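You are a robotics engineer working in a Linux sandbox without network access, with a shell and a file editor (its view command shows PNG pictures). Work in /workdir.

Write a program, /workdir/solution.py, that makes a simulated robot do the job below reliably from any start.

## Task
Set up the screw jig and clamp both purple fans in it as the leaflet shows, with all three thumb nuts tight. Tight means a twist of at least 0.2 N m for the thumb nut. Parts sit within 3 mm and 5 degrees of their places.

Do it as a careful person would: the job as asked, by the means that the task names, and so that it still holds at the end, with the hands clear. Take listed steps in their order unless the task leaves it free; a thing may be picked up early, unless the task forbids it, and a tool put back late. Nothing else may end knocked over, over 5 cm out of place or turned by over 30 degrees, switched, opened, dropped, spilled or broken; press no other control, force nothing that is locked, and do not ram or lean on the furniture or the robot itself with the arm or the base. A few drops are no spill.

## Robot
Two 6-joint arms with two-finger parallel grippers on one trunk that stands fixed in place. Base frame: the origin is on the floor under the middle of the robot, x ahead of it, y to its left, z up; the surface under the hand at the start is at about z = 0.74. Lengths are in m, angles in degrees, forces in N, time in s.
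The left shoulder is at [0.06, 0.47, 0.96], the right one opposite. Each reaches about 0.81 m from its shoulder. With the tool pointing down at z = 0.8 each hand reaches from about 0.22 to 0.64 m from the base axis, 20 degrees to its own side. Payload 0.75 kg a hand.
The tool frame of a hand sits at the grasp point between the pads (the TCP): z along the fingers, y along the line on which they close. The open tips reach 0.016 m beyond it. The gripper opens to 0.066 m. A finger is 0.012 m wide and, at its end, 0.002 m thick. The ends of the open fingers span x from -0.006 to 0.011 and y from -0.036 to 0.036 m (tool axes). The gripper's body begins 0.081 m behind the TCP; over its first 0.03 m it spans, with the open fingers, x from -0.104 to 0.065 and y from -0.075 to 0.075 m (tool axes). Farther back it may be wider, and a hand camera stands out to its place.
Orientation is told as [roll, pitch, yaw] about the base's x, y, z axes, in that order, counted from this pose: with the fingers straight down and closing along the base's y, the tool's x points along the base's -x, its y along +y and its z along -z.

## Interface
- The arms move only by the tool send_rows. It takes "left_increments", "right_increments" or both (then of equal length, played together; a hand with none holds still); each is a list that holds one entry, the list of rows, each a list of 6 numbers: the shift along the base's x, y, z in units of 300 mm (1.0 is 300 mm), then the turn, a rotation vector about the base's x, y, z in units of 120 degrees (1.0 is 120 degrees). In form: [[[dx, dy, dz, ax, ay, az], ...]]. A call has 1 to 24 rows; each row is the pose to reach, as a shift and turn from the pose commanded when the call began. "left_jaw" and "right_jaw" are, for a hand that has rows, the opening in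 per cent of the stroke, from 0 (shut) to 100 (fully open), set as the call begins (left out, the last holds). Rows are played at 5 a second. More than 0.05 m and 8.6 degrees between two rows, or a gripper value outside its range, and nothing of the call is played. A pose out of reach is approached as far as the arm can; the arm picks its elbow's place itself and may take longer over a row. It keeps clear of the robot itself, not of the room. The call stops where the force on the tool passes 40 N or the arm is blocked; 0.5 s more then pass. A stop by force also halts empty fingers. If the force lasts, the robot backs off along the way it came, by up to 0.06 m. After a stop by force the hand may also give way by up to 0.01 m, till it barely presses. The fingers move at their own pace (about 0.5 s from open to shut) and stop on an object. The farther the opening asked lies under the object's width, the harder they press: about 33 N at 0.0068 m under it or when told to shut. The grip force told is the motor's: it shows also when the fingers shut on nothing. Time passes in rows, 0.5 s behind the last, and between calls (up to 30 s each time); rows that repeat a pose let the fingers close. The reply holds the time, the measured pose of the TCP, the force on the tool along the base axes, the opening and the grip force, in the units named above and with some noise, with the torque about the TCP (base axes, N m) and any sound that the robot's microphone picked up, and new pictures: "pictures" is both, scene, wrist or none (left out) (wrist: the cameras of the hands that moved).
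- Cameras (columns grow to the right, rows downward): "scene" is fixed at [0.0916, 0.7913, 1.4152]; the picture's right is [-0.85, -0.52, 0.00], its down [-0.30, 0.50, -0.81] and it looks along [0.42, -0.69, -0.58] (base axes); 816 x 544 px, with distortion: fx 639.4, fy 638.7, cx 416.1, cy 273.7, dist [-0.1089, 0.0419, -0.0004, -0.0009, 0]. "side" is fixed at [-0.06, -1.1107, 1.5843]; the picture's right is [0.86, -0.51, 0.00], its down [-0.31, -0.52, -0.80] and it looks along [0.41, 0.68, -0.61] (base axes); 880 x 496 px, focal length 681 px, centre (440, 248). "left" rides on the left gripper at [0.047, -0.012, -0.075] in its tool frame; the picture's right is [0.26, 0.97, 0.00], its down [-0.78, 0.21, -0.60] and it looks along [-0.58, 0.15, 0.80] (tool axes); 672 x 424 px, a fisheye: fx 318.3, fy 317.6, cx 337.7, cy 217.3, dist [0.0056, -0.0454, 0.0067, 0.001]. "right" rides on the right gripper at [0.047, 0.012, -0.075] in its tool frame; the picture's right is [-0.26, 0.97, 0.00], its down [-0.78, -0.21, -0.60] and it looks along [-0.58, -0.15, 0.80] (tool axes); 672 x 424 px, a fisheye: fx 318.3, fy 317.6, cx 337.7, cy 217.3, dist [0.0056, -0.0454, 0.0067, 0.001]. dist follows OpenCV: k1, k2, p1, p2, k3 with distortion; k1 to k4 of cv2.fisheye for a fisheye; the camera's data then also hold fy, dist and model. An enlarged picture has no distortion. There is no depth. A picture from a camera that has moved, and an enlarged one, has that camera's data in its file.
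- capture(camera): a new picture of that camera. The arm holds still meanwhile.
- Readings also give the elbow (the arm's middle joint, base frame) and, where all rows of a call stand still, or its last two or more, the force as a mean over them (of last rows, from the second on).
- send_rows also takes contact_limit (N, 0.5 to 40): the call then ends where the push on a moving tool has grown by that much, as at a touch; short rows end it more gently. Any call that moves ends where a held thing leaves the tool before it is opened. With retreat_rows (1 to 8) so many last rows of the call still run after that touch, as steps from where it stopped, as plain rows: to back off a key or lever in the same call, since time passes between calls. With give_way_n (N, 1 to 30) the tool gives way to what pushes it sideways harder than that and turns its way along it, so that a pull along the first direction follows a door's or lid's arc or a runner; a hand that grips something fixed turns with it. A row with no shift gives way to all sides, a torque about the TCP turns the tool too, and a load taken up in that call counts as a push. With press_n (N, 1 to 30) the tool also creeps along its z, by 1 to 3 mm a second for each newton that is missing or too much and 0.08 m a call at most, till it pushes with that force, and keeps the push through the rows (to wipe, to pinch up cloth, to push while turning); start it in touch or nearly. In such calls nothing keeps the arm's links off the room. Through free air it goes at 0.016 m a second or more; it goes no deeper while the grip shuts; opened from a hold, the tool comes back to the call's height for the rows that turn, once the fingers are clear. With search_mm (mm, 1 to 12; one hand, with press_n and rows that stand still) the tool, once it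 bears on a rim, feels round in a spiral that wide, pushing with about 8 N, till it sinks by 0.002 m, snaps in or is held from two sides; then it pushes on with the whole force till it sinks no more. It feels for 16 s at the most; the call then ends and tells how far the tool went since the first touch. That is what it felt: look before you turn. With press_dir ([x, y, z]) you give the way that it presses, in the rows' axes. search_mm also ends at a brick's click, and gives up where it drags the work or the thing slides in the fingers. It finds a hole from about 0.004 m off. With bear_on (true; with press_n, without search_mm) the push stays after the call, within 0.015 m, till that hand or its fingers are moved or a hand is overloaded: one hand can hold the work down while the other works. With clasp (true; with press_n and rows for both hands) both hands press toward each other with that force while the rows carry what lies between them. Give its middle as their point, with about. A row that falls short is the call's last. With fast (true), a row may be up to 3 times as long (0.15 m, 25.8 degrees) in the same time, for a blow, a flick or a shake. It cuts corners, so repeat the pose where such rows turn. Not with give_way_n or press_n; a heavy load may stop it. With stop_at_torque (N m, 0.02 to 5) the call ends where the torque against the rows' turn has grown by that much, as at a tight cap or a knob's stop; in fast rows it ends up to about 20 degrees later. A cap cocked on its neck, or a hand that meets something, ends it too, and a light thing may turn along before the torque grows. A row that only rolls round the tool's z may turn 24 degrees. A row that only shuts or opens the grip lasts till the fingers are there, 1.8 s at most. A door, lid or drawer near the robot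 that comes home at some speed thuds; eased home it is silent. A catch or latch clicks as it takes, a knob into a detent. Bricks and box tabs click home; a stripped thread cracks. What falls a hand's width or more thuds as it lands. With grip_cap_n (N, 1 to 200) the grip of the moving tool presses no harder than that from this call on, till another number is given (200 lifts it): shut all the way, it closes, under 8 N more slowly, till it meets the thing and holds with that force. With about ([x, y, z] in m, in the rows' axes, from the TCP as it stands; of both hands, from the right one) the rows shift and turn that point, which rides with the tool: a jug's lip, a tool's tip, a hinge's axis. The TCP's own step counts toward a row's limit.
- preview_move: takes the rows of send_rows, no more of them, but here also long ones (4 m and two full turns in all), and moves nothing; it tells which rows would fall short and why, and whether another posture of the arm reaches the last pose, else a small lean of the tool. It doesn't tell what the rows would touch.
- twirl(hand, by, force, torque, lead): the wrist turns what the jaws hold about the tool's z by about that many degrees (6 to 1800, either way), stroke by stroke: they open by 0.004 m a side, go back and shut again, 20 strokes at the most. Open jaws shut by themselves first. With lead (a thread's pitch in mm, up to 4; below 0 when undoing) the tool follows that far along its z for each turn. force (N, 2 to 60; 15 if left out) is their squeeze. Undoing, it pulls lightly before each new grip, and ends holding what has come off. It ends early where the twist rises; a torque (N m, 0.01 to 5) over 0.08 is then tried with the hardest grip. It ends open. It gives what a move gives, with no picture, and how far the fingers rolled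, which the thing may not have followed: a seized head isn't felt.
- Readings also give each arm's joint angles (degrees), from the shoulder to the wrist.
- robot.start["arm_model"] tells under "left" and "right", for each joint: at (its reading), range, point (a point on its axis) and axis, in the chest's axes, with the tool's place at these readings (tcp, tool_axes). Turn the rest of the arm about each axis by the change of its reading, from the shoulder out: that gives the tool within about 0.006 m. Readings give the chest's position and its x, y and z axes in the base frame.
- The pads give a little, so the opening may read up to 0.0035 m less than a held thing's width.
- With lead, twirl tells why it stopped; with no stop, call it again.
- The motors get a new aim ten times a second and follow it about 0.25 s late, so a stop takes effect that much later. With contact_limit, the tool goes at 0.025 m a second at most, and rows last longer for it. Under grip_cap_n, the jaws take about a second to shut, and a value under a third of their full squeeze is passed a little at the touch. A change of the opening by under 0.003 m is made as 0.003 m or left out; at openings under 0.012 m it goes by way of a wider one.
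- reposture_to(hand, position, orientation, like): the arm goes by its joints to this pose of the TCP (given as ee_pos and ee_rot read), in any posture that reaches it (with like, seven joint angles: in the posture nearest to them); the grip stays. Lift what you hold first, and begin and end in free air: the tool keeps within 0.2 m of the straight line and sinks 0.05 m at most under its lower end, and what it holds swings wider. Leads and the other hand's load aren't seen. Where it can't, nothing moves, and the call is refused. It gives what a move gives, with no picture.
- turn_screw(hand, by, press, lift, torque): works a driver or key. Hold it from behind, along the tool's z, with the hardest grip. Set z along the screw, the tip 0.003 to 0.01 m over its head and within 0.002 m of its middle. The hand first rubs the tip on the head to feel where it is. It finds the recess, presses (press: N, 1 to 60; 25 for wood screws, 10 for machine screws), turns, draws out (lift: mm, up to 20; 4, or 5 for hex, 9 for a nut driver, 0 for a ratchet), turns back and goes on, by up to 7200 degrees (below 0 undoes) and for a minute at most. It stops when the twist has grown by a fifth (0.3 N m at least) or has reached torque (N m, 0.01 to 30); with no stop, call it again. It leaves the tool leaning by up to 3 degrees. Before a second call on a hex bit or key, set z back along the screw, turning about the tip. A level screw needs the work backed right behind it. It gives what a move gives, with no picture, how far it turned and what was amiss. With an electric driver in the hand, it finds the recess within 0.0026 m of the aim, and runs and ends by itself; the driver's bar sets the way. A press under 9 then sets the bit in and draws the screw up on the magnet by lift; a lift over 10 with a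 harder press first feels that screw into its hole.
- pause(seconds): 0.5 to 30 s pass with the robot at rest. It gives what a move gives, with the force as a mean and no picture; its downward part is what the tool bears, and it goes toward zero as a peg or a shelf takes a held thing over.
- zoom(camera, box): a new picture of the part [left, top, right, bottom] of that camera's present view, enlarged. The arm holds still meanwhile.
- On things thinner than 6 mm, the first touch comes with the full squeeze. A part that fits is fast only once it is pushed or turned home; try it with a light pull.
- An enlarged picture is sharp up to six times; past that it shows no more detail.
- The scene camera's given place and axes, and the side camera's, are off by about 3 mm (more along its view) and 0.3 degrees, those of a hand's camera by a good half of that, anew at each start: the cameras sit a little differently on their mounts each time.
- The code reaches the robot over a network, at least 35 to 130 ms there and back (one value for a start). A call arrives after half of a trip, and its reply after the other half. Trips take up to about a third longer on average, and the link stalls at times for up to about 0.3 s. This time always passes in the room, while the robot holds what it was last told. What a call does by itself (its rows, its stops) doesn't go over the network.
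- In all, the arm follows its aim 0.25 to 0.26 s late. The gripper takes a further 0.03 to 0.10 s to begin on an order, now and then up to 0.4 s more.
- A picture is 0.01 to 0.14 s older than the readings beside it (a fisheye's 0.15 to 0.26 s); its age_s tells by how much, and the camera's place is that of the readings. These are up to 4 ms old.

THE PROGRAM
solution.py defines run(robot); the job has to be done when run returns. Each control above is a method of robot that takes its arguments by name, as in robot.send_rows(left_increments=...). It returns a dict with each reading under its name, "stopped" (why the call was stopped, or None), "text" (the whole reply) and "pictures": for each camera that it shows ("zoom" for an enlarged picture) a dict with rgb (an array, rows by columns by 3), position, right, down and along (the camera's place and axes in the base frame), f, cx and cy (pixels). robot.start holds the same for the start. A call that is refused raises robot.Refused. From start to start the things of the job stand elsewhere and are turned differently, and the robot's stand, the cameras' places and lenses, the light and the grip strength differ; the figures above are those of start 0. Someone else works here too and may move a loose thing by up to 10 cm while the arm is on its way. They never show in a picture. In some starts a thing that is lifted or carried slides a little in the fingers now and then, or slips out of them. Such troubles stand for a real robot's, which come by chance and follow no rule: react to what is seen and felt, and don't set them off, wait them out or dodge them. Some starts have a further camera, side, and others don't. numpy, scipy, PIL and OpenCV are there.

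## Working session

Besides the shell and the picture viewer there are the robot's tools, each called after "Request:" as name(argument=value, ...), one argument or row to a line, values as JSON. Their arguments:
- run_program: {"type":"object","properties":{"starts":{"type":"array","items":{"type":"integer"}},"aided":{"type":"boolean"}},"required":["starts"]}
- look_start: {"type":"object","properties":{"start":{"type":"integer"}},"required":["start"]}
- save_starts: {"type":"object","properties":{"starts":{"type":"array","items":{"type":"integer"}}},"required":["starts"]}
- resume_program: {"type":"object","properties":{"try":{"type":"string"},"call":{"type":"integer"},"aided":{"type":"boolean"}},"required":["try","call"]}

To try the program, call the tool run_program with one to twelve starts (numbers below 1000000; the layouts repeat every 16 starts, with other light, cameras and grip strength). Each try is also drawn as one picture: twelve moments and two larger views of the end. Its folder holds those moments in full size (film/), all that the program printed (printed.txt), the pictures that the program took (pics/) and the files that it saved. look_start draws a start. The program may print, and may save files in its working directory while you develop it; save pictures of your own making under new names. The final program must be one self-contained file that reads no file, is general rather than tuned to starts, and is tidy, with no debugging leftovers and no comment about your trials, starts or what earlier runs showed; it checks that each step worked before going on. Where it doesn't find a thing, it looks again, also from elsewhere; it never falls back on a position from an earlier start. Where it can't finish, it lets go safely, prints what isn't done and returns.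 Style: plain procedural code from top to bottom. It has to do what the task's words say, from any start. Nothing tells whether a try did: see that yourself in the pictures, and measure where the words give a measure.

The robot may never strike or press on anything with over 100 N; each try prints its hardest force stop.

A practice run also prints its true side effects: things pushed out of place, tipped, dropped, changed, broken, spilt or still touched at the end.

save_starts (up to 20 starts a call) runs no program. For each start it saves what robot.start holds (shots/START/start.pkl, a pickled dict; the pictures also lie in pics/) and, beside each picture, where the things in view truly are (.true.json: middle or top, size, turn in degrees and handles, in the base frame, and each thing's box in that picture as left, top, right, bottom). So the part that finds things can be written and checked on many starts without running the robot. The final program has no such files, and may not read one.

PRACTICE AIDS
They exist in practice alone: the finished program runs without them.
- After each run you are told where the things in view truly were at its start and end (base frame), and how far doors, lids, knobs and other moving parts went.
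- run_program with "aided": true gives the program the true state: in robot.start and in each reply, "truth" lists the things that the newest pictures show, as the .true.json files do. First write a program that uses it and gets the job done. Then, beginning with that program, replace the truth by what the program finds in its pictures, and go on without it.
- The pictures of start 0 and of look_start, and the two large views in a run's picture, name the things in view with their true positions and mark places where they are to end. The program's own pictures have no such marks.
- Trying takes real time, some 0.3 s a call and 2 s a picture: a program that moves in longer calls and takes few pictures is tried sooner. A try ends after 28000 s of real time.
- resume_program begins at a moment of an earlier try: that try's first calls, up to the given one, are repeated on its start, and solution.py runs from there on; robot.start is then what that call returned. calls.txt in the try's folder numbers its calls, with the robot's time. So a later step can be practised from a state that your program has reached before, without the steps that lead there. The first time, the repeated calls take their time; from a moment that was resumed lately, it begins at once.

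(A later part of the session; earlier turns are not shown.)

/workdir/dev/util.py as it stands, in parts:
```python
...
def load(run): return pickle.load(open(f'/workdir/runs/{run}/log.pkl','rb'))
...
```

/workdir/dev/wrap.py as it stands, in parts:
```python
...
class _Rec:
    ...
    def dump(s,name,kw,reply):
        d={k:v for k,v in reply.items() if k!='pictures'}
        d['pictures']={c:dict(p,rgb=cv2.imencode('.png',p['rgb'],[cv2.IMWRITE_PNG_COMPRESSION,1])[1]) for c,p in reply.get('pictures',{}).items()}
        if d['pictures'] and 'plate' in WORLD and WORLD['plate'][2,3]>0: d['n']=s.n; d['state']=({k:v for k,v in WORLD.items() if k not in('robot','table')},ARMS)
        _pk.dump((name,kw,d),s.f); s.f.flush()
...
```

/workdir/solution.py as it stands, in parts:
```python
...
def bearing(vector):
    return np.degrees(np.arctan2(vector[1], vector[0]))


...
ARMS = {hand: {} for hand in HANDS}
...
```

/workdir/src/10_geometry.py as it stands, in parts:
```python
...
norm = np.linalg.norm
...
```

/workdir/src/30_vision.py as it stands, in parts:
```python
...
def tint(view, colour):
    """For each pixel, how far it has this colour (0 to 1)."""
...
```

```bash
cd /workdir && cat > dev/replay.py <<'E'
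# replays a recorded try (without its truth) against a solution file; tells where the calls first differ
import pickle,sys,cv2,numpy as np,time
class End(BaseException): pass
class Robot:
    class Refused(Exception): pass
    def __init__(s,run,limit=1e9): s.f=open(f'/workdir/runs/{run}/rec.pkl','rb'); s.n=0; s.limit=limit; s.start=s.next()[2]; s.worst=0
    def next(s):
        try: name,kw,d=pickle.load(s.f)
        except EOFError: raise End('recording ends at %d'%s.n)
        for k in('truth','state','n'): d.pop(k,None)
        for p in d['pictures'].values(): p['rgb']=cv2.imdecode(p['rgb'],1)
        return name,kw,d
    def __getattr__(s,name):
        def call(**kw):
            s.n+=1
            if s.n>s.limit: raise End('same up to %d, worst %g'%(s.limit,s.worst))
            n,k,d=s.next()
            if n!=name or set(k)!=set(kw): raise End('differs at %d: %s %s / %s %s'%(s.n,name,list(kw),n,list(k)))
            for a in kw:
                if not isinstance(kw[a],str):
                    e=np.abs(np.array(kw[a])-np.array(k[a])).max() if np.shape(kw[a])==np.shape(k[a]) else 9
                    if e>1e-3: raise End('differs at %d: %s by %g (before %g)'%(s.n,a,e,s.worst))
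                    s.worst=max(s.worst,e)
            return d
        return call
if __name__=='__main__':
    g={}; exec(compile(open(sys.argv[1]).read(),'solution','exec'),g)
    for run in sys.argv[3:]:
        t=time.time(); r=Robot(run,int(sys.argv[2]))
        try: g['run'](r); print(run,'returned after',r.n)
        except End as e: print(run,e,'(%.0f s)'%(time.time()-t),flush=True)
E
cat > dev/t17.py <<'E'
exec(open('/workdir/dev/replay.py').read().split("if __name__")[0])
exec(open('/workdir/solution.py').read())
np.set_printoptions(precision=1,suppress=True,linewidth=200)
_scan,_fit,_sp=scan,fit,spot_plate
def scan(*a):
    r=_scan(*a); print('seed',r[:3,3],bearing(r[:3,0])); return r
on=[0]
def fit(*a,**k):
    r=_fit(*a,**k)
    if on[0]: p=r['motion']@a[1][0]['pose']; print('  fit',round(r['share'],2),r['count'],p[:3,3],round(bearing(p[:3,0])))
    return r
def spot_plate(views):
    on[0]=1; r=_sp(views); on[0]=0; pickle.dump((views,ARMS),open('/workdir/v/own65.pkl','wb'))
    cv2.imwrite('/workdir/v/a.png',cv2.resize(np.vstack([np.hstack([v['rgb'][...,::-1] if j==0 else np.dstack([(255*tint(v,'white')).astype(np.uint8)]*3) for v in views[0:6:2]]) for j in(0,1)]),None,fx=.6,fy=.6)); return r
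try: run(Robot('031_start65'))
except End as e: print(e)
E
python3 dev/t17.py; sed -n '/^def tint/,/^def /p' src/30_vision.py
```

```text
seed [520.  80. 758.] 90.0
  fit 0.35 250 [517.7  66.6 760.4] 90
  fit 0.41 276 [517.7  66.5 760.4] -90
  fit 0.25 176 [537.2  86.5 766.8] 179
  fit 0.26 186 [536.3  86.3 770.7] -1
  fit 0.3 193 [515.6  70.2 761.2] 90
  fit 0.35 216 [515.1  69.8 762.2] -90
  fit 0.29 200 [536.8  97.9 736.1] -179
  fit 0.28 193 [536.7  97.8 736.3] 1
  fit 0.3 176 [515.9  67.  756.1] 90
  fit 0.36 212 [514.5  66.5 756.6] -90
  fit 0.24 138 [507.   87.8 752. ] -179
  fit 0.26 141 [499.3  85.9 758.1] 1
  fit 0.35 251 [517.7  66.6 760.4] 90
  fit 0.41 279 [517.7  66.5 760.4] -90
  fit 0.26 181 [536.6  85.6 768.6] 179
  fit 0.31 225 [539.5  94.6 734.8] 1
  fit 0.3 192 [515.6  70.2 761.2] 90
  fit 0.35 215 [515.1  69.8 762.2] -90
  fit 0.28 198 [536.8  97.9 736.2] -179
  fit 0.28 196 [536.7  97.8 736.3] 1
  fit 0.3 175 [515.9  67.  756.1] 90
  fit 0.36 210 [514.5  66.5 756.6] -90
  fit 0.24 139 [507.3  87.8 751.8] -179
  fit 0.25 138 [507.5  87.9 751.6] 1
seed [520.  80. 758.] 90.0
  fit 0.31 242 [514.3  62.8 765. ] 91
  fit 0.39 293 [514.3  62.7 765. ] -89
  fit 0.21 172 [538.9 102.6 741.5] -179
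  fit 0.22 175 [538.2 100.7 743.7] 1
  fit 0.35 251 [517.7  66.6 760.4] 90
  fit 0.41 276 [517.7  66.5 760.4] -90
  fit 0.25 176 [537.   86.2 767.3] 179
  fit 0.31 228 [539.6  94.6 734.6] 1
  fit 0.3 191 [515.6  70.2 761.2] 90
  fit 0.36 219 [515.1  69.8 762.3] -90
  fit 0.21 148 [534.1  88.7 770. ] 179
  fit 0.28 195 [536.7  97.8 736.3] 1
  fit 0.31 242 [514.3  62.8 765. ] 91
  fit 0.39 293 [514.3  62.7 765. ] -89
  fit 0.22 178 [537.4  98.7 740.5] -177
  fit 0.23 187 [537.2  98.1 741.2] 4
  fit 0.35 251 [517.7  66.6 760.4] 90
  fit 0.41 277 [517.7  66.5 760.4] -90
  fit 0.25 176 [537.1  86.4 767. ] 179
  fit 0.26 187 [536.2  86.2 771. ] -1
  fit 0.3 191 [515.6  70.2 761.2] 90
  fit 0.36 217 [515.1  69.8 762.2] -90
  fit 0.28 199 [536.8  97.9 736.2] -179
  fit 0.28 195 [536.7  97.8 736.3] 1
Not done: the jig plate was not found, so nothing was set up
def tint(view, colour):
    """For each pixel, how far it has this colour (0 to 1)."""
    def above(values, limit, width):
        return np.clip((values - limit) / width + 0.5, 0, 1)
    smooth = cv2.GaussianBlur(view['rgb'].astype(np.float32) / 255, (0, 0), 0.8)
    hue, saturation, value = cv2.split(cv2.cvtColor(smooth, cv2.COLOR_RGB2HSV))
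    if colour == 'white':
        return above(-saturation, -0.21, 0.08) * above(value, 0.33, 0.12)
    if colour == 'black':
        return above(-saturation * value, -0.065, 0.03) * above(-value, -0.55, 0.1)
    low, high, least = HUES[colour]
    off = np.abs(wrap(hue - (low + high) / 2))
    return above(-off, (low - high) / 2, 6) * above(saturation + 0.5 * np.maximum(value - 0.85, 0), least, 0.08)


def pixel_rates(view, points):
```

View /workdir/v/a.png

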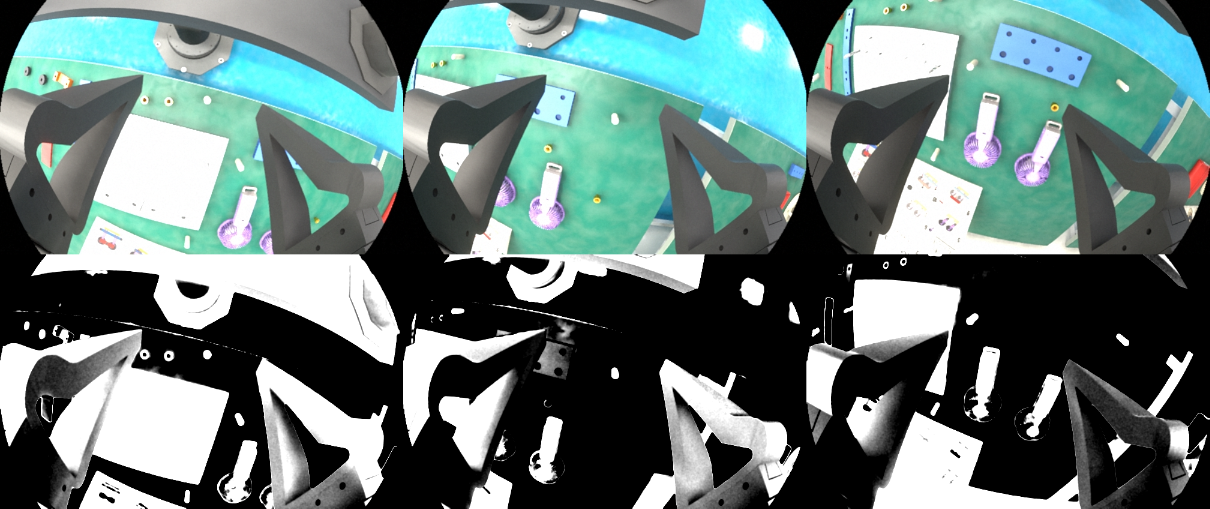

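```bash
cd /workdir && sed -n '/^def outline/,$p' src/30_vision.py
```

```text
def outline(view, things, others, spacing=3):
    """The edges of the things that the view should show: point, direction, way out of the silhouette, sort."""
    eye, rows = view['pose'][:3, 3], []
    for thing in things:
        edges, axes = SHAPES[thing['kind']]['edges'], thing['pose'][:3, :3]
        to_eye = apply(invert(thing['pose']), eye) - edges[:, :3]
        front1, front2 = (edges[:, 6:9] * to_eye).sum(1) > 0, (edges[:, 9:12] * to_eye).sum(1) > 0
        shown = (front1 != front2) | (front1 & (edges[:, 12] != SOFT))
        edges, contour = edges[shown], (front1 != front2)[shown, None]
        outward = contour * (edges[:, 6:9] + edges[:, 9:12]) @ axes.T
        rows.append(np.c_[apply(thing['pose'], edges[:, :3]), edges[:, 3:6] @ axes.T, outward, edges[:, 12]])
    rows = np.vstack(rows)
    rows = rows[np.argsort(~rows[:, 6:9].any(1), kind='stable')]
    pixels = project(view, rows[:, :3])
    kept = np.flatnonzero(in_picture(view, pixels))
    rows = rows[kept[np.unique(pixels[kept] // spacing @ [1, 1000], return_index=True)[1]]]
    hiders = [other for other in view['hand'] if all(other is not thing for thing in things)]
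    rows = rows[(first_hit(eye, rows[:, :3], things + others) > 1) & (first_hit(eye, rows[:, :3], hiders, 0.7) > 1)]
    across = np.cross(rows[:, 3:6], rows[:, :3] - eye)
    across *= (np.sign((across * rows[:, 6:9]).sum(1)) / (norm(across, axis=1) + 1e-9))[:, None]
    rows[:, 6:9] = across * np.isinf(first_hit(eye, rows[:, :3] + 0.8 * across, things))[:, None]
    return rows


def linearise(view, rows, centre, basis):
    """Pixels, normals and silhouette sides of the edges, and how the pixels follow each twist of the basis."""
    pixels, rates = pixel_rates(view, rows[:, :3])
    normals = np.einsum('nij,nj->ni', rates, rows[:, 3:6])[:, ::-1] * [-1, 1]
    normals /= norm(normals, axis=1)[:, None] + 1e-9
    sides = np.sign(np.einsum('ni,nij,nj->n', normals, rates, rows[:, 6:9]))
    motions = basis[:3].T + np.cross(np.radians(basis[3:].T), (rows[:, :3] - centre)[:, None])
    return pixels, normals, sides, np.einsum('nij,nkj->nik', rates, motions)


def moved(things, motion):
    return [thing_at(thing['kind'], motion @ thing['pose']) for thing in things]


def cue_maps(view, colour, low, high, scale):
    """Directed edge strength and colour slope in a part of the picture."""
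    crop = cv2.resize(view['rgb'][low[1]:high[1], low[0]:high[0]], None, fx=scale, fy=scale, interpolation=cv2.INTER_AREA)
    smooth = cv2.GaussianBlur(np.sqrt(crop.astype(np.float32) + 12) * 20, (0, 0), 0.8)
    gx, gy = cv2.Sobel(smooth, cv2.CV_32F, 1, 0) / 8, cv2.Sobel(smooth, cv2.CV_32F, 0, 1) / 8
    cos2, sin2 = (gx * gx - gy * gy).mean(2), (2 * gx * gy).mean(2)
    strength = 3 * (np.hypot(cos2, sin2) + 25)
    share = tint({'rgb': crop}, colour)
    return cv2.merge([cos2 / strength, sin2 / strength,
                      cv2.Sobel(share, cv2.CV_32F, 1, 0) / -8, cv2.Sobel(share, cv2.CV_32F, 0, 1) / -8])


def search(view, things, others, centre, basis):
    """A random search that narrows down on the best agreement of edges and colour."""
    guess, spread, maps = np.zeros(basis.shape[1]), np.eye(basis.shape[1]), None
    for step in range(9):
        motion = from_twist(basis @ guess, centre)
        if step % 3 == 0:
            rows = outline(view, moved(things, motion), others)
            rows, drawn_at = rows[RANDOM.permutation(len(rows))[:240]], motion
        if len(rows) < 8:
            break
        now = motion @ invert(drawn_at)
        edges = np.c_[apply(now, rows[:, :3]), rows[:, 3:6] @ now[:3, :3].T, rows[:, 6:9] @ now[:3, :3].T]
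        pixels, normals, sides, rates = linearise(view, edges, apply(motion, centre), basis)
        doubt = np.sqrt(np.mean(np.einsum('ni,nik,kl,njl,nj->n', normals, rates, spread, rates, normals)))
        if maps is None:
            low = np.maximum(pixels.min(0) - 4 * doubt - 15, 0).astype(int)
            scale = min(1, max(0.3, 9 / doubt))
            maps = cue_maps(view, SHAPES[things[0]['kind']]['colour'], low, (pixels.max(0) + 4 * doubt + 15).astype(int), scale)
        blur = np.clip(0.45 * doubt * scale, 0.7, 12)
        weights = np.c_[normals[:, 0] ** 2 - normals[:, 1] ** 2, 2 * normals.prod(1), normals * sides[:, None]]
        tries = RANDOM.standard_normal((600, len(guess))) @ np.linalg.cholesky(spread).T
        tries[0] = 0
        places = (pixels - low + 0.5 + np.tensordot(tries, rates, (1, 2))) * scale - 0.5
        places = places.astype(np.float32)
        cues = cv2.remap(cv2.GaussianBlur(maps, (0, 0), blur), places[..., 0], places[..., 1], cv2.INTER_LINEAR)
        scores = cues.reshape(600, -1) @ weights.ravel() * (1 + blur) / len(rows) - 0.004 * ((guess + tries) ** 2).sum(1)
        best = tries[np.argsort(-scores)[:20]]
        guess = guess + best[0]
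        spread = 0.6 * (best - best[0]).T @ (best - best[0]) / 20 + 0.05 * spread
    return guess


def edge_offsets(view, pixels, normals, printed, reach):
    """How far along each normal the nearest clear edge or printed line lies, and how clear it is."""
    steps = np.arange(-2 * reach - 8, 2 * reach + 9) / 2
    profiles = 0
    for side in (-1, 0, 1):
        places = (pixels + side * normals[:, ::-1] * [1, -1])[:, None] + steps[:, None] * normals[:, None]
        places = places.astype(np.float32)
        profiles = profiles + cv2.remap(view['rgb'], places[..., 0], places[..., 1], cv2.INTER_LINEAR,
                                        borderMode=cv2.BORDER_REPLICATE) / 3
    grey = profiles.mean(2)
    ridge = 6 * ndimage.gaussian_filter1d(grey, 2, 1, 2) - np.abs(ndimage.gaussian_filter1d(grey, 2, 1, 1))
    slope = 2 * np.sqrt((ndimage.gaussian_filter1d(profiles, 1.4, 1, 1) ** 2).mean(2))
    strength = np.where(printed[:, None], ridge, slope)
    before, here, after = strength[:, 5:-7], strength[:, 6:-6], strength[:, 7:-5]
    scores = ((here >= before) & (here > after) & (here > 2.5)) * np.sqrt(np.abs(here)) * np.exp(-(steps[6:-6] / reach) ** 2)
    pick = np.arange(len(pixels)), scores.argmax(1)
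    a, b, c = before[pick], here[pick], after[pick]
    return steps[6:-6][pick[1]] + 0.25 * (a - c) / np.minimum(a - 2 * b + c, -1e-6), (scores[pick] > 0) * b * b / (b * b + 36)


def doubt_about(thing, frame, sigmas):
    """The covariance of a thing's twist, from six standard deviations along and about a frame's axes."""
    columns = frame_rates([frame], middle(thing)) * sigmas
    return columns @ columns.T


def fit(view, things, others, doubt):
    """Moves the things together, within the doubt about the first one, till their edges lie on the picture's."""
    centre, basis = middle(things[0]), np.linalg.cholesky(doubt + 1e-8 * np.eye(6))
    guess = search(view, things, others, centre, basis)
    result = {'motion': np.eye(4), 'share': 0.0, 'count': 0, 'ends': 0.0, 'surprise': 0.0}
    for reach in (6, 4, 3, 2, 2):
        motion = from_twist(basis @ guess, centre)
        rows = outline(view, moved(things, motion), others)
        if len(rows) < 8:
            return result
        pixels, normals, _, rates = linearise(view, rows, apply(motion, centre), basis)
        offsets, clear = edge_offsets(view, pixels, normals, rows[:, 9] == PRINTED, reach)
        rates, change = np.einsum('ni,nik->nk', normals, rates), np.zeros(6)
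        for width in np.array([0.7, 0.5, 0.35, 0.35]) * reach:
            weights = clear / (1 + ((offsets - rates @ change) / width) ** 2) ** 2
            knowledge = rates.T @ (rates * weights[:, None])
            change = np.linalg.solve(knowledge + np.eye(6), rates.T @ (weights * offsets) - guess)
        guess = guess + change
    agree = (np.abs(offsets - rates @ change) < 1) & (clear > 0.2)
    motion = from_twist(basis @ guess, centre)
    across = np.abs(rows[:, 3:6] @ (motion @ things[0]['pose'])[:3, 0]) < 0.7
    return {'motion': motion, 'share': agree.mean(), 'count': agree.sum(), 'ends': (agree[across].sum() + 1) / (across.sum() + 1), 'surprise': norm(guess),
            'centre': apply(motion, centre), 'covariance': basis @ np.linalg.inv(knowledge + np.eye(6)) @ basis.T}


def overlap(view, thing, others):
    """How well the thing's silhouette matches its colour, or a glare on it, and how much of it is in view."""
    shape, eye = SHAPES[thing['kind']], view['pose'][:3, 3]
    corners = project(view, apply(thing['pose'], shape['cloud']))
    low, high = corners.min(0), corners.max(0)
    rim = 3 + 0.15 * (high - low).min()
    pixels = np.stack(np.meshgrid(*np.linspace(low - rim, high + rim, 48).T), -1).reshape(-1, 2)
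    points = eye + sight_lines(view, pixels)
    own = first_hit(eye, points, [thing], 0)
    covered = np.isfinite(own)
    free = in_picture(view, pixels) & np.isinf(first_hit(eye, points, view['hand'], 1))
    if (covered & free).sum() < 20:
        return 0.0, 0.0
    alike = [other for other in others if SHAPES[other['kind']]['colour'] == shape['colour']]
    behind = first_hit(eye, points, others)
    free &= np.where(covered, behind >= own, np.isinf(first_hit(eye, points, alike, 1)))
    near = ndimage.binary_dilation(covered.reshape(48, 48), iterations=5).ravel()
    coloured = lookup(tint(view, shape['colour']), pixels) > 0.5
    glare = covered & np.isinf(behind) & (lookup(tint(view, 'white'), pixels) > 0.5)
    match = (covered * np.maximum(coloured, 0.6 * glare) * free).sum() / max(1, ((covered | coloured & near) & free).sum())
    return match, (covered & free).sum() / covered.sum()


def best_fit(view, things, others, doubt, enough=0.8, tries=3):
    results = []
    while len(results) < tries and not any(result['share'] > enough for result in results):
        results.append(fit(view, things, others, doubt))
    return max(results, key=lambda result: result['share'] * result['count'])
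```

```bash
cd /workdir && sed -n '787,850p' runs/031_start68/log.txt | cut -c1-150; echo ...; sed -n '850,3533p' runs/031_start68/log.txt | awk '{print $3}' | sort | uniq -c | sort -rn | head -6;  sed -n '3515,3535p' runs/031_start68/log.txt | cut -c1-150; grep -n 'tugged\|after tug' runs/031_*/log.txt | cut -c1-220
```

```text
[843 1458] MARK bush
[843 1458]   plan left 14.56 True [11.6  0.  22.8  0.  45.   0. ] [510.6 156.3 747.5] [438.7 -56.8 791. ] False
[843 1458]   way left [0.0]
[846 1465]   locate 0.9 84 1.58 1.0 [ 0.6  0.3 -0.1 -0.  -0.1  0.3]
[848 1468]   settle [ 2.  -0.8  1.  -0.2 -0.   0.3]
[849 1469]   settle [-0.2  0.2  0.5 -0.1 -0.2  0. ]
[850 1470]   gripped 13.5 [-1.5  0.   0.4 -0.  -0.1  0.2]
[852 1472]   held 0.98 83 [-0.7  0.3 -1.8 -0.1 -0.9 -0.1] 0.98
[852 1472]   way left [0.0]
[855 1480]   lock left 0.78 266 1.03 0.0 [-0.8  0.6  0.2  0.  -0.   0. ]
[855 1480]   held 0.89 86 [ 1.2 -0.2 -0.9  0.1  2.   0.1] 0.88
[856 1482]   near [  5.8 -20.4  -8.6  -1.6   1.7  -1.7]
[857 1484]   near [  4.3 -20.3  -5.4  -1.4   0.7  -1. ]
[858 1487]   near [  1.  -19.4  -8.5  -1.2   0.1  -0.9]
[859 1489]   slide 0 [  1.2  -3.5 -17.1   0.7   0.8  -0. ] [-2.8  6.4  1.9]
[860 1493]   slide 1 [  5.  -11.7 -10.7  -0.1   0.8   0.2] [ 3.9 -6.3 -0.4]
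[861 1495]   slide 0 [ -0.8   1.7 -17.4   0.8   0.9   0.3] [-3.7  8.   0.6]
[862 1499]   slide 1 [  3.2 -10.9 -10.4   0.6   1.   -0.1] [ 3.2 -5.7  3.6]
[863 1500]   slide 0 [ -0.1  -1.1 -17.3   0.8   0.6  -0.3] [-3.8  8.4  1.8]
[864 1505]   slide 1 [  3.3 -11.  -10.3   0.5   1.   -0.1] [ 2.5 -6.2  2. ]
[865 1506]   slide 0 [  0.1   0.5 -16.7   0.7   0.6   0.1] [-2.9  8.3  1.4]
[866 1510]   slide 1 [  3.9 -10.6 -10.    0.4   1.1   0.3] [ 3.2 -6.3  2.3]
[867 1512]   slide 0 [ -0.1   0.1 -15.8   0.7   0.7  -0. ] [-5.2  8.2  1.3]
[868 1516]   slide 1 [  3.4 -10.8  -9.7   0.5   1.1   0.3] [ 2.9 -4.3  1.3]
[869 1518]   slide 0 [ -0.9   0.1 -16.1   0.7   0.7  -0. ] [-3.4  8.4  1.4]
[870 1522]   slide 1 [  3.5 -11.   -9.7   0.4   1.1   0.2] [ 4.  -6.2  1.7]
[871 1524]   slide 0 [  0.1  -0.3 -16.3   0.7   0.9   0.2] [-3.7  8.5  1.1]
[872 1528]   slide 1 [  4.  -11.2  -9.5   0.4   1.3   0.3] [ 2.4 -7.1  2.4]
[873 1529]   slide 0 [ -0.7   1.  -15.5   1.    0.9  -0.2] [-3.   8.1  1.5]
[874 1534]   slide 1 [  4.3 -10.9  -9.1   0.7   1.2   0. ] [ 2.3 -5.4  2.5]
[875 1535]   slide 0 [  0.7  -0.2 -15.9   1.1   1.    0.2] [-3.5  8.3  1.7]
[876 1539]   slide 1 [  4.7 -10.   -9.    0.4   1.    0.4] [ 4.  -8.7  3.1]
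[877 1541]   slide 0 [ -0.8   0.7 -15.    0.8   0.7   0. ] [-4.7  7.8  0.9]
[878 1545]   slide 1 [  3.5 -11.1  -8.6   0.4   1.2   0. ] [ 2.6 -7.1  2.5]
[879 1547]   slide 0 [  0.1  -0.9 -15.3   0.8   0.9  -0.2] [-3.8  8.3  1.1]
[880 1551]   slide 1 [  3.9 -10.8  -8.5   0.5   1.3   0. ] [ 3.6 -5.9  2.4]
[881 1552]   slide 0 [  0.5   1.3 -14.9   0.7   0.7   0.4] [-3.9  8.4  2.1]
[882 1556]   slide 1 [  4.6 -11.1  -8.4   0.3   1.    0. ] [ 1.8 -5.8  2.3]
[883 1558]   slide 0 [ -0.1  -0.3 -14.9   0.8   0.8  -0.2] [-3.   7.9  1.9]
[884 1562]   slide 1 [  3.5 -11.5  -7.7   0.5   1.2  -0. ] [ 2.7 -5.9  1.9]
[885 1564]   slide 0 [ -0.9   0.1 -13.9   0.9   0.8  -0. ] [-3.8  8.8  1.7]
[886 1568]   slide 1 [  3.2 -11.5  -8.1   0.7   1.2   0.1] [ 2.5 -4.9  2.1]
[887 1570]   slide 0 [ -0.6  -0.6 -14.9   0.8   0.7  -0.2] [-3.6  8.7  0.9]
[888 1574]   slide 1 [  3.8 -11.2  -7.5   0.4   1.1   0. ] [ 3.3 -6.1  2.3]
[889 1576]   slide 0 [  0.6   0.8 -13.8   0.6   0.6   0.1] [-3.6  7.4  1.1]
[890 1580]   slide 1 [  4.2 -10.7  -7.5   0.3   1.    0.3] [ 3.9 -6.4  2. ]
[891 1581]   slide 0 [  0.4   0.1 -14.2   0.8   0.8   0. ] [-4.5  7.8  1.1]
[892 1585]   slide 1 [  4.3 -10.8  -7.1   0.6   1.2   0.2] [ 2.9 -4.5  3.2]
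[893 1587]   slide 0 [ -0.1   1.1 -13.5   1.    0.8  -0. ] [-3.6  7.6  1.4]
[894 1591]   slide 1 [  4.  -11.2  -6.6   0.7   1.1   0.1] [ 2.3 -5.9  2.5]
[895 1593]   slide 0 [ -0.3  -1.2 -13.2   1.1   0.9   0.1] [-3.6  8.7  0.9]
[896 1597]   slide 1 [  3.7 -11.4  -6.3   0.5   1.    0.2] [ 2.8 -6.   1.7]
[897 1599]   slide 0 [ -1.6   0.5 -12.    1.1   0.9  -0.4] [-4.3  9.1  2.4]
[898 1603]   slide 1 [  3.8 -11.1  -6.    0.8   1.1   0.2] [ 2.6 -5.5  1.6]
[899 1605]   slide 0 [  0.1  -0.1 -11.8   1.1   0.8   0.2] [-3.8  8.   1.1]
[900 1609]   slide 1 [  4.2 -10.2  -5.8   0.5   1.    0.4] [ 2.8 -4.5  2.4]
[901 1611]   slide 0 [ -0.3   0.3 -12.2   1.    0.8  -0.1] [-2.8  8.9  1.5]
[902 1615]   slide 1 [  4.5 -10.9  -6.    0.7   1.3   0.2] [ 2.4 -6.2  2.7]
[903 1617]   slide 0 [  0.4   0.9 -12.2   0.8   0.8   0.2] [-4.1  8.4  1.3]
[904 1621]   slide 1 [  4.5 -10.8  -5.2   0.5   1.1   0.3] [ 1.8 -5.6  1.7]
[905 1622]   slide 0 [  0.6  -0.1 -11.2   1.    0.9  -0. ] [-3.8  8.4  1.2]
[906 1626]   slide 1 [  4.4 -11.   -5.2   0.4   1.    0.1] [ 2.4 -5.   2.8]
[907 1628]   slide 0 [ -0.9   0.7 -11.2   0.7   0.7  -0. ] [-3.   7.4  1.6]
[908 1632]   slide 1 [  3.2 -11.3  -4.8   0.4   1.1   0.1] [ 3.5 -6.5  3.2]
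...
   2669 slide
      4 near
      4 held
      2 way
      2 lock
      2 home
[3574 9442]   lock left 0.89 170 0.64 406.65 [-1.8  2.2 -0.   0.1  0.1 -0.4]
[3574 9442]   held 0.86 102 [ 0.2 -0.   0.2  0.2  1.1  0.2] 0.85
[3575 9445]   near [ -8.9  24.2 -26.5   1.3   0.7   0.3]
[3576 9447]   near [-10.2  26.3 -29.2   1.9   1.2   0.1]
[3577 9450]   near [-10.6  26.  -28.8   2.1   1.1  -0. ]
[3578 9452]   near [-10.6  26.3 -29.3   2.1   1.3  -0. ]
[3579 9456]   slide 0 [-11.3  27.2 -25.9   2.4   1.4  -0.1] [-0.3 -0.1 -0.4]
[3580 9460]   slide 1 [ -2.    3.5 -12.8   1.    0.5  -0.1] [ 2.3 -2.7 -3.5]
[3581 9461]   slide 0 [ -1.4   4.  -11.6   0.9   0.6   0.4] [ 0.5 -0.7  1.9]
[3582 9465]   slide 1 [ -0.3   1.6 -10.7   0.9   0.4  -0. ] [ 1.4 -2.   2.9]
[3583 9469]   slide 2 [ 0.2 -0.8 -8.8  0.7  0.4 -0.1] [ 2.7 -3.6  0.6]
[3584 9473]   slide 3 [-0.4 -0.2 -8.   0.7  0.5 -0. ] [-0.6 -0.4  4.3]
[3585 9477]   slide 4 [-0.8  0.7 -8.2  0.9  0.6  0. ] [-0.1  0.4  4.6]
[3587 9478]   held 0.43 46 [-3.6 -0.1  0.3  0.5 -8.9  0.5] 0.49
[3587 9478]   home False [-9.3 18.5 -8.7  1.3  0.6 -0.2] 18.48
[3588 9480]   way left [0.0]
[3590 9482]   lock left 0.86 246 1.08 123.05 [ 0.4 -0.   1.   0.  -0.2  0.1]
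[3590 9482]   held 0.43 50 [ 5.2  0.4  0.4 -0.4 13.5 -0.2] 0.49
[3591 9483] FAILED while holding 13.7
[3592 9483]   held 0.49 39 [-0.6  0.8 13.2 -0.6 15.6 -0.4] 0.59
[3592 9483]   way left [-15.8, -0.1, 0.0]
runs/031_start62/log.txt:671:[741 1211]   tugged 7.2 [-42.   0.   0.] [-30.2   5.    0.9  -0.7  -1.5   1. ] [ 5.1 -4.  -6.2]
runs/031_start62/log.txt:674:[746 1216] NOTE after tug [-15.5  10.9   0.    0.    0.    6.5] [-28.8   7.7   0.    0.    0.    6.6] 1.55
runs/031_start67/log.txt:465:[488 819]   tugged 5.0 [-42.   0.   0.] [-28.   -8.8   2.7   0.1  -1.6  -1. ] [  7.2   4.7 -12.5]
runs/031_start67/log.txt:468:[493 825] NOTE after tug [-12.3  -5.8   0.    0.    0.   -4.6] [-28.9  -7.8   0.    0.    0.   -6.6] 1.51
runs/031_start68/log.txt:249:[247 425]   tugged 7.3 [-34.   0.   0.] [-15.7  -9.3   2.8   0.7  -1.5  -1.7] [ 4.6  4.  -9.4]
runs/031_start68/log.txt:252:[252 430] NOTE after tug [-10.9  -4.6   0.    0.    0.   -0.2] [-32.1  -4.9   0.    0.    0.   -2.3] 1.52
runs/031_start71/log.txt:333:[339 550]   tugged 7.3 [-42.   0.   0.] [-22.5  -6.5   2.    0.7  -2.1  -0.9] [ 6.1  6.6 -4.8]
runs/031_start71/log.txt:337:[345 562] NOTE after tug [-11.2  -7.9   0.    0.    0.   -4.3] [-28.5  -7.5   0.    0.    0.   -6.7] 1.55
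```

```bash
cd /workdir && cat > dev/t18.py <<'E'
import glob,pickle,re,numpy as np
np.set_printoptions(precision=1,suppress=True,linewidth=200)
for r in sorted(glob.glob('runs/03[01]_start*')+glob.glob('runs/029_start*')):
    L=open(r+'/log.txt').read().split('\n'); n=m=0; near=[]; prev=''
    for l in L:
        if '  slide' in l:
            if '  near' in prev: v=np.array(re.findall(r'\[([^\]]*)\]',prev)[1].split(),float); near.append(np.hypot(*v[:2]))
            n+=1; m=max(m,n)
        else: n=0
        prev=l
    T=[]
    for f in sorted(glob.glob(r+'/snap_*')):
        A=pickle.load(open(f,'rb'))[1]; T.append(max(np.linalg.norm(a['trim'][:3]) for a in A.values()))
    print(r[5:],'slides',m,'near',np.sort(near)[-3:],'trim',np.sort(T)[-3:], np.median(T).round(1) if T else '')
for f in sorted(glob.glob('runs/031_start68/snap_*')):
    W,A,n,c=pickle.load(open(f,'rb'))
    if 600<n<3800: print(n,A['left']['trim'],A['left']['joints'])
E
python3 dev/t18.py; sed -n '722,762p' runs/031_start68/log.txt | cut -c1-120
```

```text
029_start35 slides 9 near [1.3 2.3 2.6] trim [8.7 8.7 8.7] 5.8
029_start36 slides 13 near [1.7 1.7 2. ] trim [8.2 8.2 8.7] 6.5
029_start37 slides 16 near [1.5 1.6 1.9] trim [8.2 8.2 8.8] 6.3
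029_start38 slides 19 near [1.4 1.6 2.1] trim [9.5 9.5 9.5] 6.5
029_start39 slides 11 near [1.2 1.3 2.9] trim [10.4 10.4 10.4] 6.3
029_start40 slides 12 near [1.3 1.4 2.1] trim [8.1 8.1 8.1] 6.0
029_start41 slides 14 near [1.3 1.3 1.4] trim [7.2 7.6 8.1] 6.4
029_start42 slides 16 near [1.4 1.4 1.6] trim [11.2 11.2 11.2] 10.1
029_start43 slides 10 near [1.1 1.5 1.9] trim [7.6 8.5 8.5] 6.0
029_start44 slides 11 near [1.7 2.  3.2] trim [8.1 8.1 8.6] 5.8
029_start45 slides 12 near [1.5 2.1 2.9] trim [7.4 7.8 9.2] 6.6
029_start46 slides 13 near [1.3 1.4 1.6] trim [7.3 7.3 8.4] 6.2
030_start47 slides 10 near [1.3 1.3 1.6] trim [10.9 10.9 11.2] 8.1
030_start48 slides 14 near [1.4 1.7 2.5] trim [9.7 9.7 9.7] 7.5
030_start49 slides 15 near [1.3 1.3 1.4] trim [6.6 8.  8. ] 5.4
030_start50 slides 10 near [1.4 1.6 1.7] trim [8.8 8.8 9. ] 6.6
030_start51 slides 10 near [1.3 1.5 1.6] trim [9.5 9.5 9.5] 7.3
030_start52 slides 14 near [1.4 1.4 7. ] trim [8.  8.  8.1] 6.6
030_start53 slides 12 near [1.6 1.7 2.6] trim [6.9 6.9 6.9] 6.6
030_start54 slides 13 near [1.4 1.5 2.6] trim [9.7 9.7 9.7] 6.4
030_start55 slides 10 near [1.8 2.1 2.5] trim [7.8 7.8 8.2] 7.3
030_start56 slides 12 near [1.4 1.4 1.8] trim [8.4 8.4 8.6] 7.2
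030_start57 slides 10 near [1.3 1.4 1.5] trim [7.4 7.6 8. ] 6.5
030_start58 slides 10 near [1.2 1.4 2. ] trim [10.9 10.9 10.9] 8.9
031_start59 slides 12 near [1.4 1.5 3.1] trim [8.6 8.6 9.2] 6.8
031_start62 slides 17 near [1.9 2.  3.3] trim [8.1 8.1 8.4] 5.8
031_start65 slides 0 near [] trim [] 
031_start67 slides 14 near [2.1 2.1 2.2] trim [7.2 7.2 7.2] 6.6
031_start68 slides 2711 near [28.4 44.2 45.6] trim [124.6 124.6 124.6] 89.2
031_start70 slides 14 near [1.6 1.9 2.7] trim [7.  7.4 8.7] 4.8
031_start71 slides 12 near [1.3 1.6 2.7] trim [ 7.8  8.3 10.2] 7.6
031_start72 slides 11 near [1.4 1.6 1.7] trim [9.2 9.2 9.2] 6.1
613 [ 60.5 -70.5  26.1   0.7  -2.4   0.5] [-52.9  43.1 -19.2  -0.4  55.5  -1.1]
636 [ 60.5 -70.5  26.1   0.7  -2.4   0.5] [  4.2 -23.2  31.6  -1.3  94.4   3.2]
659 [ 59.8 -70.2  25.2   0.4  -2.8   0.5] [-53.2  43.2 -19.1   0.4  54.3  -5.4]
683 [ 59.8 -70.2  25.2   0.4  -2.8   0.5] [  4.5 -23.7  32.1  -1.6  94.1   3.4]
735 [ 76.1 -91.4  22.9  -0.1  -1.6  -1.2] [-51.4  49.1 -19.2   0.2  88.5  10.5]
745 [ 68.1 -83.4  23.3   1.4  -0.7   0.1] [ -65.2   36.     1.    33.9   59.6 -118.7]
767 [ 68.1 -83.4  23.3   1.4  -0.7   0.1] [ -0.2 -20.5  30.1  -1.2  94.9  -0.8]
843 [ 51.6 -60.6  23.    1.2  -2.    1.3] [ -37.8   32.3   23.4  137.6    9.3 -144.6]
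3611 [ 67.4 -84.   27.4  -0.5  -0.6  -1.5] [  1.3 -20.1  29.7  -2.6  95.4   2.4]
3627 [ 59.4 -76.   27.1  -1.3   0.2   0.2] [  4.2 -21.2  30.7  -3.   96.2   3.7]
3659 [ 76.9 -92.9  26.1   0.   -2.3  -0.8] [-52.5  49.6 -18.9  -0.7  88.2   8.4]
3664 [ 76.9 -92.9  26.1   0.   -2.3  -0.8] [ -1.1 -19.5  29.4  -2.6  93.4  -0.5]
3699 [ 54.1 -79.1  25.5  -0.5  -0.7  -0.5] [-63.2  49.8 -21.   27.5  86.1  45. ]
3712 [0. 0. 0. 0. 0. 0.] [-58.8  30.8  12.7  31.3  37.8  32.5]
3724 [0. 0. 0. 0. 0. 0.] [ -57.6   29.9   14.2   31.3   36.1 -146.7]
3750 [-3.2  4.2 -9.8  0.7  0.8 -0.4] [ -49.    24.5   23.3    1.3   41.3 -125.3]
3775 [-1.4  3.2 -6.8 -0.1  0.5 -0.7] [-66.   53.4 -33.7  46.6  56.4  98.1]
[767 1328] MARK bush
[767 1328]   plan left 12.48 True [11.6  0.  22.8  0.  45.   0. ] [395.4 455.4 747.5] [438.3 -56.4 791. ] False
[767 1328]   way right [0.0]
[768 1338]   way left [0.0]
[772 1346]   locate 0.47 37 1.12 1.0 [ 2.9 -0.8 -0.5 -0.  -0.1  1. ]
[772 1346]   identify bush 1.45 [395.4 443.9 747.5] [-1.  0.  0.] None
[774 1350]   settle [-8.9 15.5  0.1 -0.   1.5  0.8]
[775 1351]   settle [-0.9  6.3  2.9 -0.3  0.4  0.5]
[776 1352]   settle [-0.6  6.1  2.6 -0.3  0.4  0.5]
[777 1353]   settle [-0.5  6.   2.5 -0.3  0.4  0.5]
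[778 1354]   settle [-2.5  7.6 -0.3 -0.   1.1  0.6]
[779 1355]   settle [-0.8  2.3  1.3  0.2  0.1  0.3]
[780 1356]   settle [ 0.3  0.   1.3  0.  -0.1  0. ]
[781 1357]   gripped 15.7 [ 0.9 -0.9  0.9 -0.3 -0.3 -0.1]
[783 1359]   held 0.73 61 [-2.8 -0.7 11.7  1.1  8.6  0.9] 0.81
[783 1359]   way left [-24.3, -3.2, 0.0]
[787 1371]   lock left 0.94 196 0.82 0.3 [ 0.3  0.1 -0.8  0.   0.   0.1]
[787 1371]   held 0.65 60 [ -3.3   0.4   0.2   0.5 -11.    0.4] 0.69
[787 1371]   way left [0.0]
[789 1373]   lock left 0.8 270 1.02 0.09 [ 0.3 -0.1  0.2 -0.  -0.2  0.1]
[789 1373]   held 0.69 65 [0.1 0.  0.2 0.2 0.1 0.2] 0.73
[790 1376]   near [  2.2 -14.1 -14.7  -0.5   0.   -1. ]
[791 1377]   near [  4.6 -12.1 -11.9  -0.5  -0.1  -0.6]
[792 1378]   near [  2.1  -6.6 -11.5  -0.4  -0.3  -0.1]
[793 1380]   slide 0 [ 0.3 -0.4 -3.5 -0.1  0.  -0. ] [-2.7  4.7  0.8]
[794 1381]   slide 0 [ 0.1 -0.4  3.  -0.   0.  -0.1] [-2.   4.4  3. ]
[796 1382]   held 0.96 88 [17.1  0.  13.7 -0.2  0.8 -0.2] 0.93
[796 1382]   home False [-21.4   1.9  -0.2   0.4   0.8  -0.1] 21.41
[799 1386]   lock left 0.78 242 0.83 0.33 [-0.1  0.7  0.3 -0.1 -0.1  0.1]
[799 1386]   held 0.97 85 [ 0.9  2.9 26.4 -0.8  0.2 -0.9] 0.95
[801 1390]   way left [0.0]
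[803 1391]   lock left 0.77 272 1.12 0.1 [-0.   0.2 -0.2  0.  -0.2  0.1]
[803 1391]   held 0.89 64 [-2.5 -0.7 25.7  0.1 -1.7  0.1] 0.87
[805 1396]   way left [0.0]
[807 1397]   lock left 0.72 258 0.74 0.03 [ 0.3  0.3  0.2 -0.1 -0.1  0. ]
[807 1397]   held 0.87 58 [ 1.4  5.  22.1 -1.  -0.5 -1.1] 0.82
[808 1398] FAILED while holding 15.7
[809 1398]   held 1.0 16 [14.  13.8 -2.7 -2.7  5.  -2.8] 1.0
[811 1402]   way left [-42.9, -42.8, -28.8, 0.0]
[815 1414]   lock left 0.99 172 0.57 1.01 [ 0.4 -0.7 -0.3  0.   0.  -0.1]
[815 1414]   held 0.48 34 [-68.1 -12.1 -27.3   1.2 -21.2   1.7] 0.52
```

```bash
cd /workdir && cat > dev/t19.py <<'E'
exec(open('/workdir/dev/replay.py').read().split("if __name__")[0])
import glob
def pics(run,n):
    r=Robot(run); out=[]
    try:
        while len(out)<n:
            name,kw,d=r.next()
            if name=='capture': out.append(list(d['pictures'].items())[0])
    except End: pass
    return r.start,out
s,o=pics('031_start65',13)
ims=[s['pictures']['left']['rgb'],s['pictures']['right']['rgb']]+[o[i][1]['rgb'] for i in (5,6,10,11)]
cv2.imwrite('v/a.png',cv2.resize(np.vstack([np.hstack(ims[:3]),np.hstack(ims[3:])])[...,::-1],None,fx=.75,fy=.75))
print([round(float((p['rgb'].min(2)>=250).mean()),3) for _,p in o])
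for run in sorted(glob.glob('runs/03[01]_start*')):
    s,o=pics(run[5:],12); print(run[5:],[round(float(max((p['rgb'].min(2)>=248).mean() for c,p in o if c==h)),3) for h in('left','right') if any(c==h for c,_ in o)],end=' | ')
E
python3 dev/t19.py
```

```text
[0.122, 0.053, 0.033, 0.102, 0.136, 0.201, 0.303, 0.157, 0.108, 0.175, 0.186, 0.32, 0.265]
030_start47 [0.095, 0.009] | 030_start48 [0.067, 0.008] | 030_start49 [0.151, 0.024] | 030_start50 [0.132, 0.008] | 030_start51 [0.149, 0.083] | 030_start52 [0.167, 0.047] | 030_start53 [0.158, 0.013] | 030_start54 [0.002, 0.092] | 030_start55 [0.224, 0.003] | 030_start56 [0.123, 0.13] | 030_start57 [0.003, 0.0] | 030_start58 [0.169, 0.028] | 031_start59 [0.132, 0.017] | 031_start62 [0.17, 0.075] | 031_start65 [0.323] | 031_start67 [0.14, 0.0] | 031_start68 [0.106, 0.015] | 031_start70 [0.0, 0.068] | 031_start71 [0.132, 0.002] | 031_start72 [0.095, 0.083] | 
```

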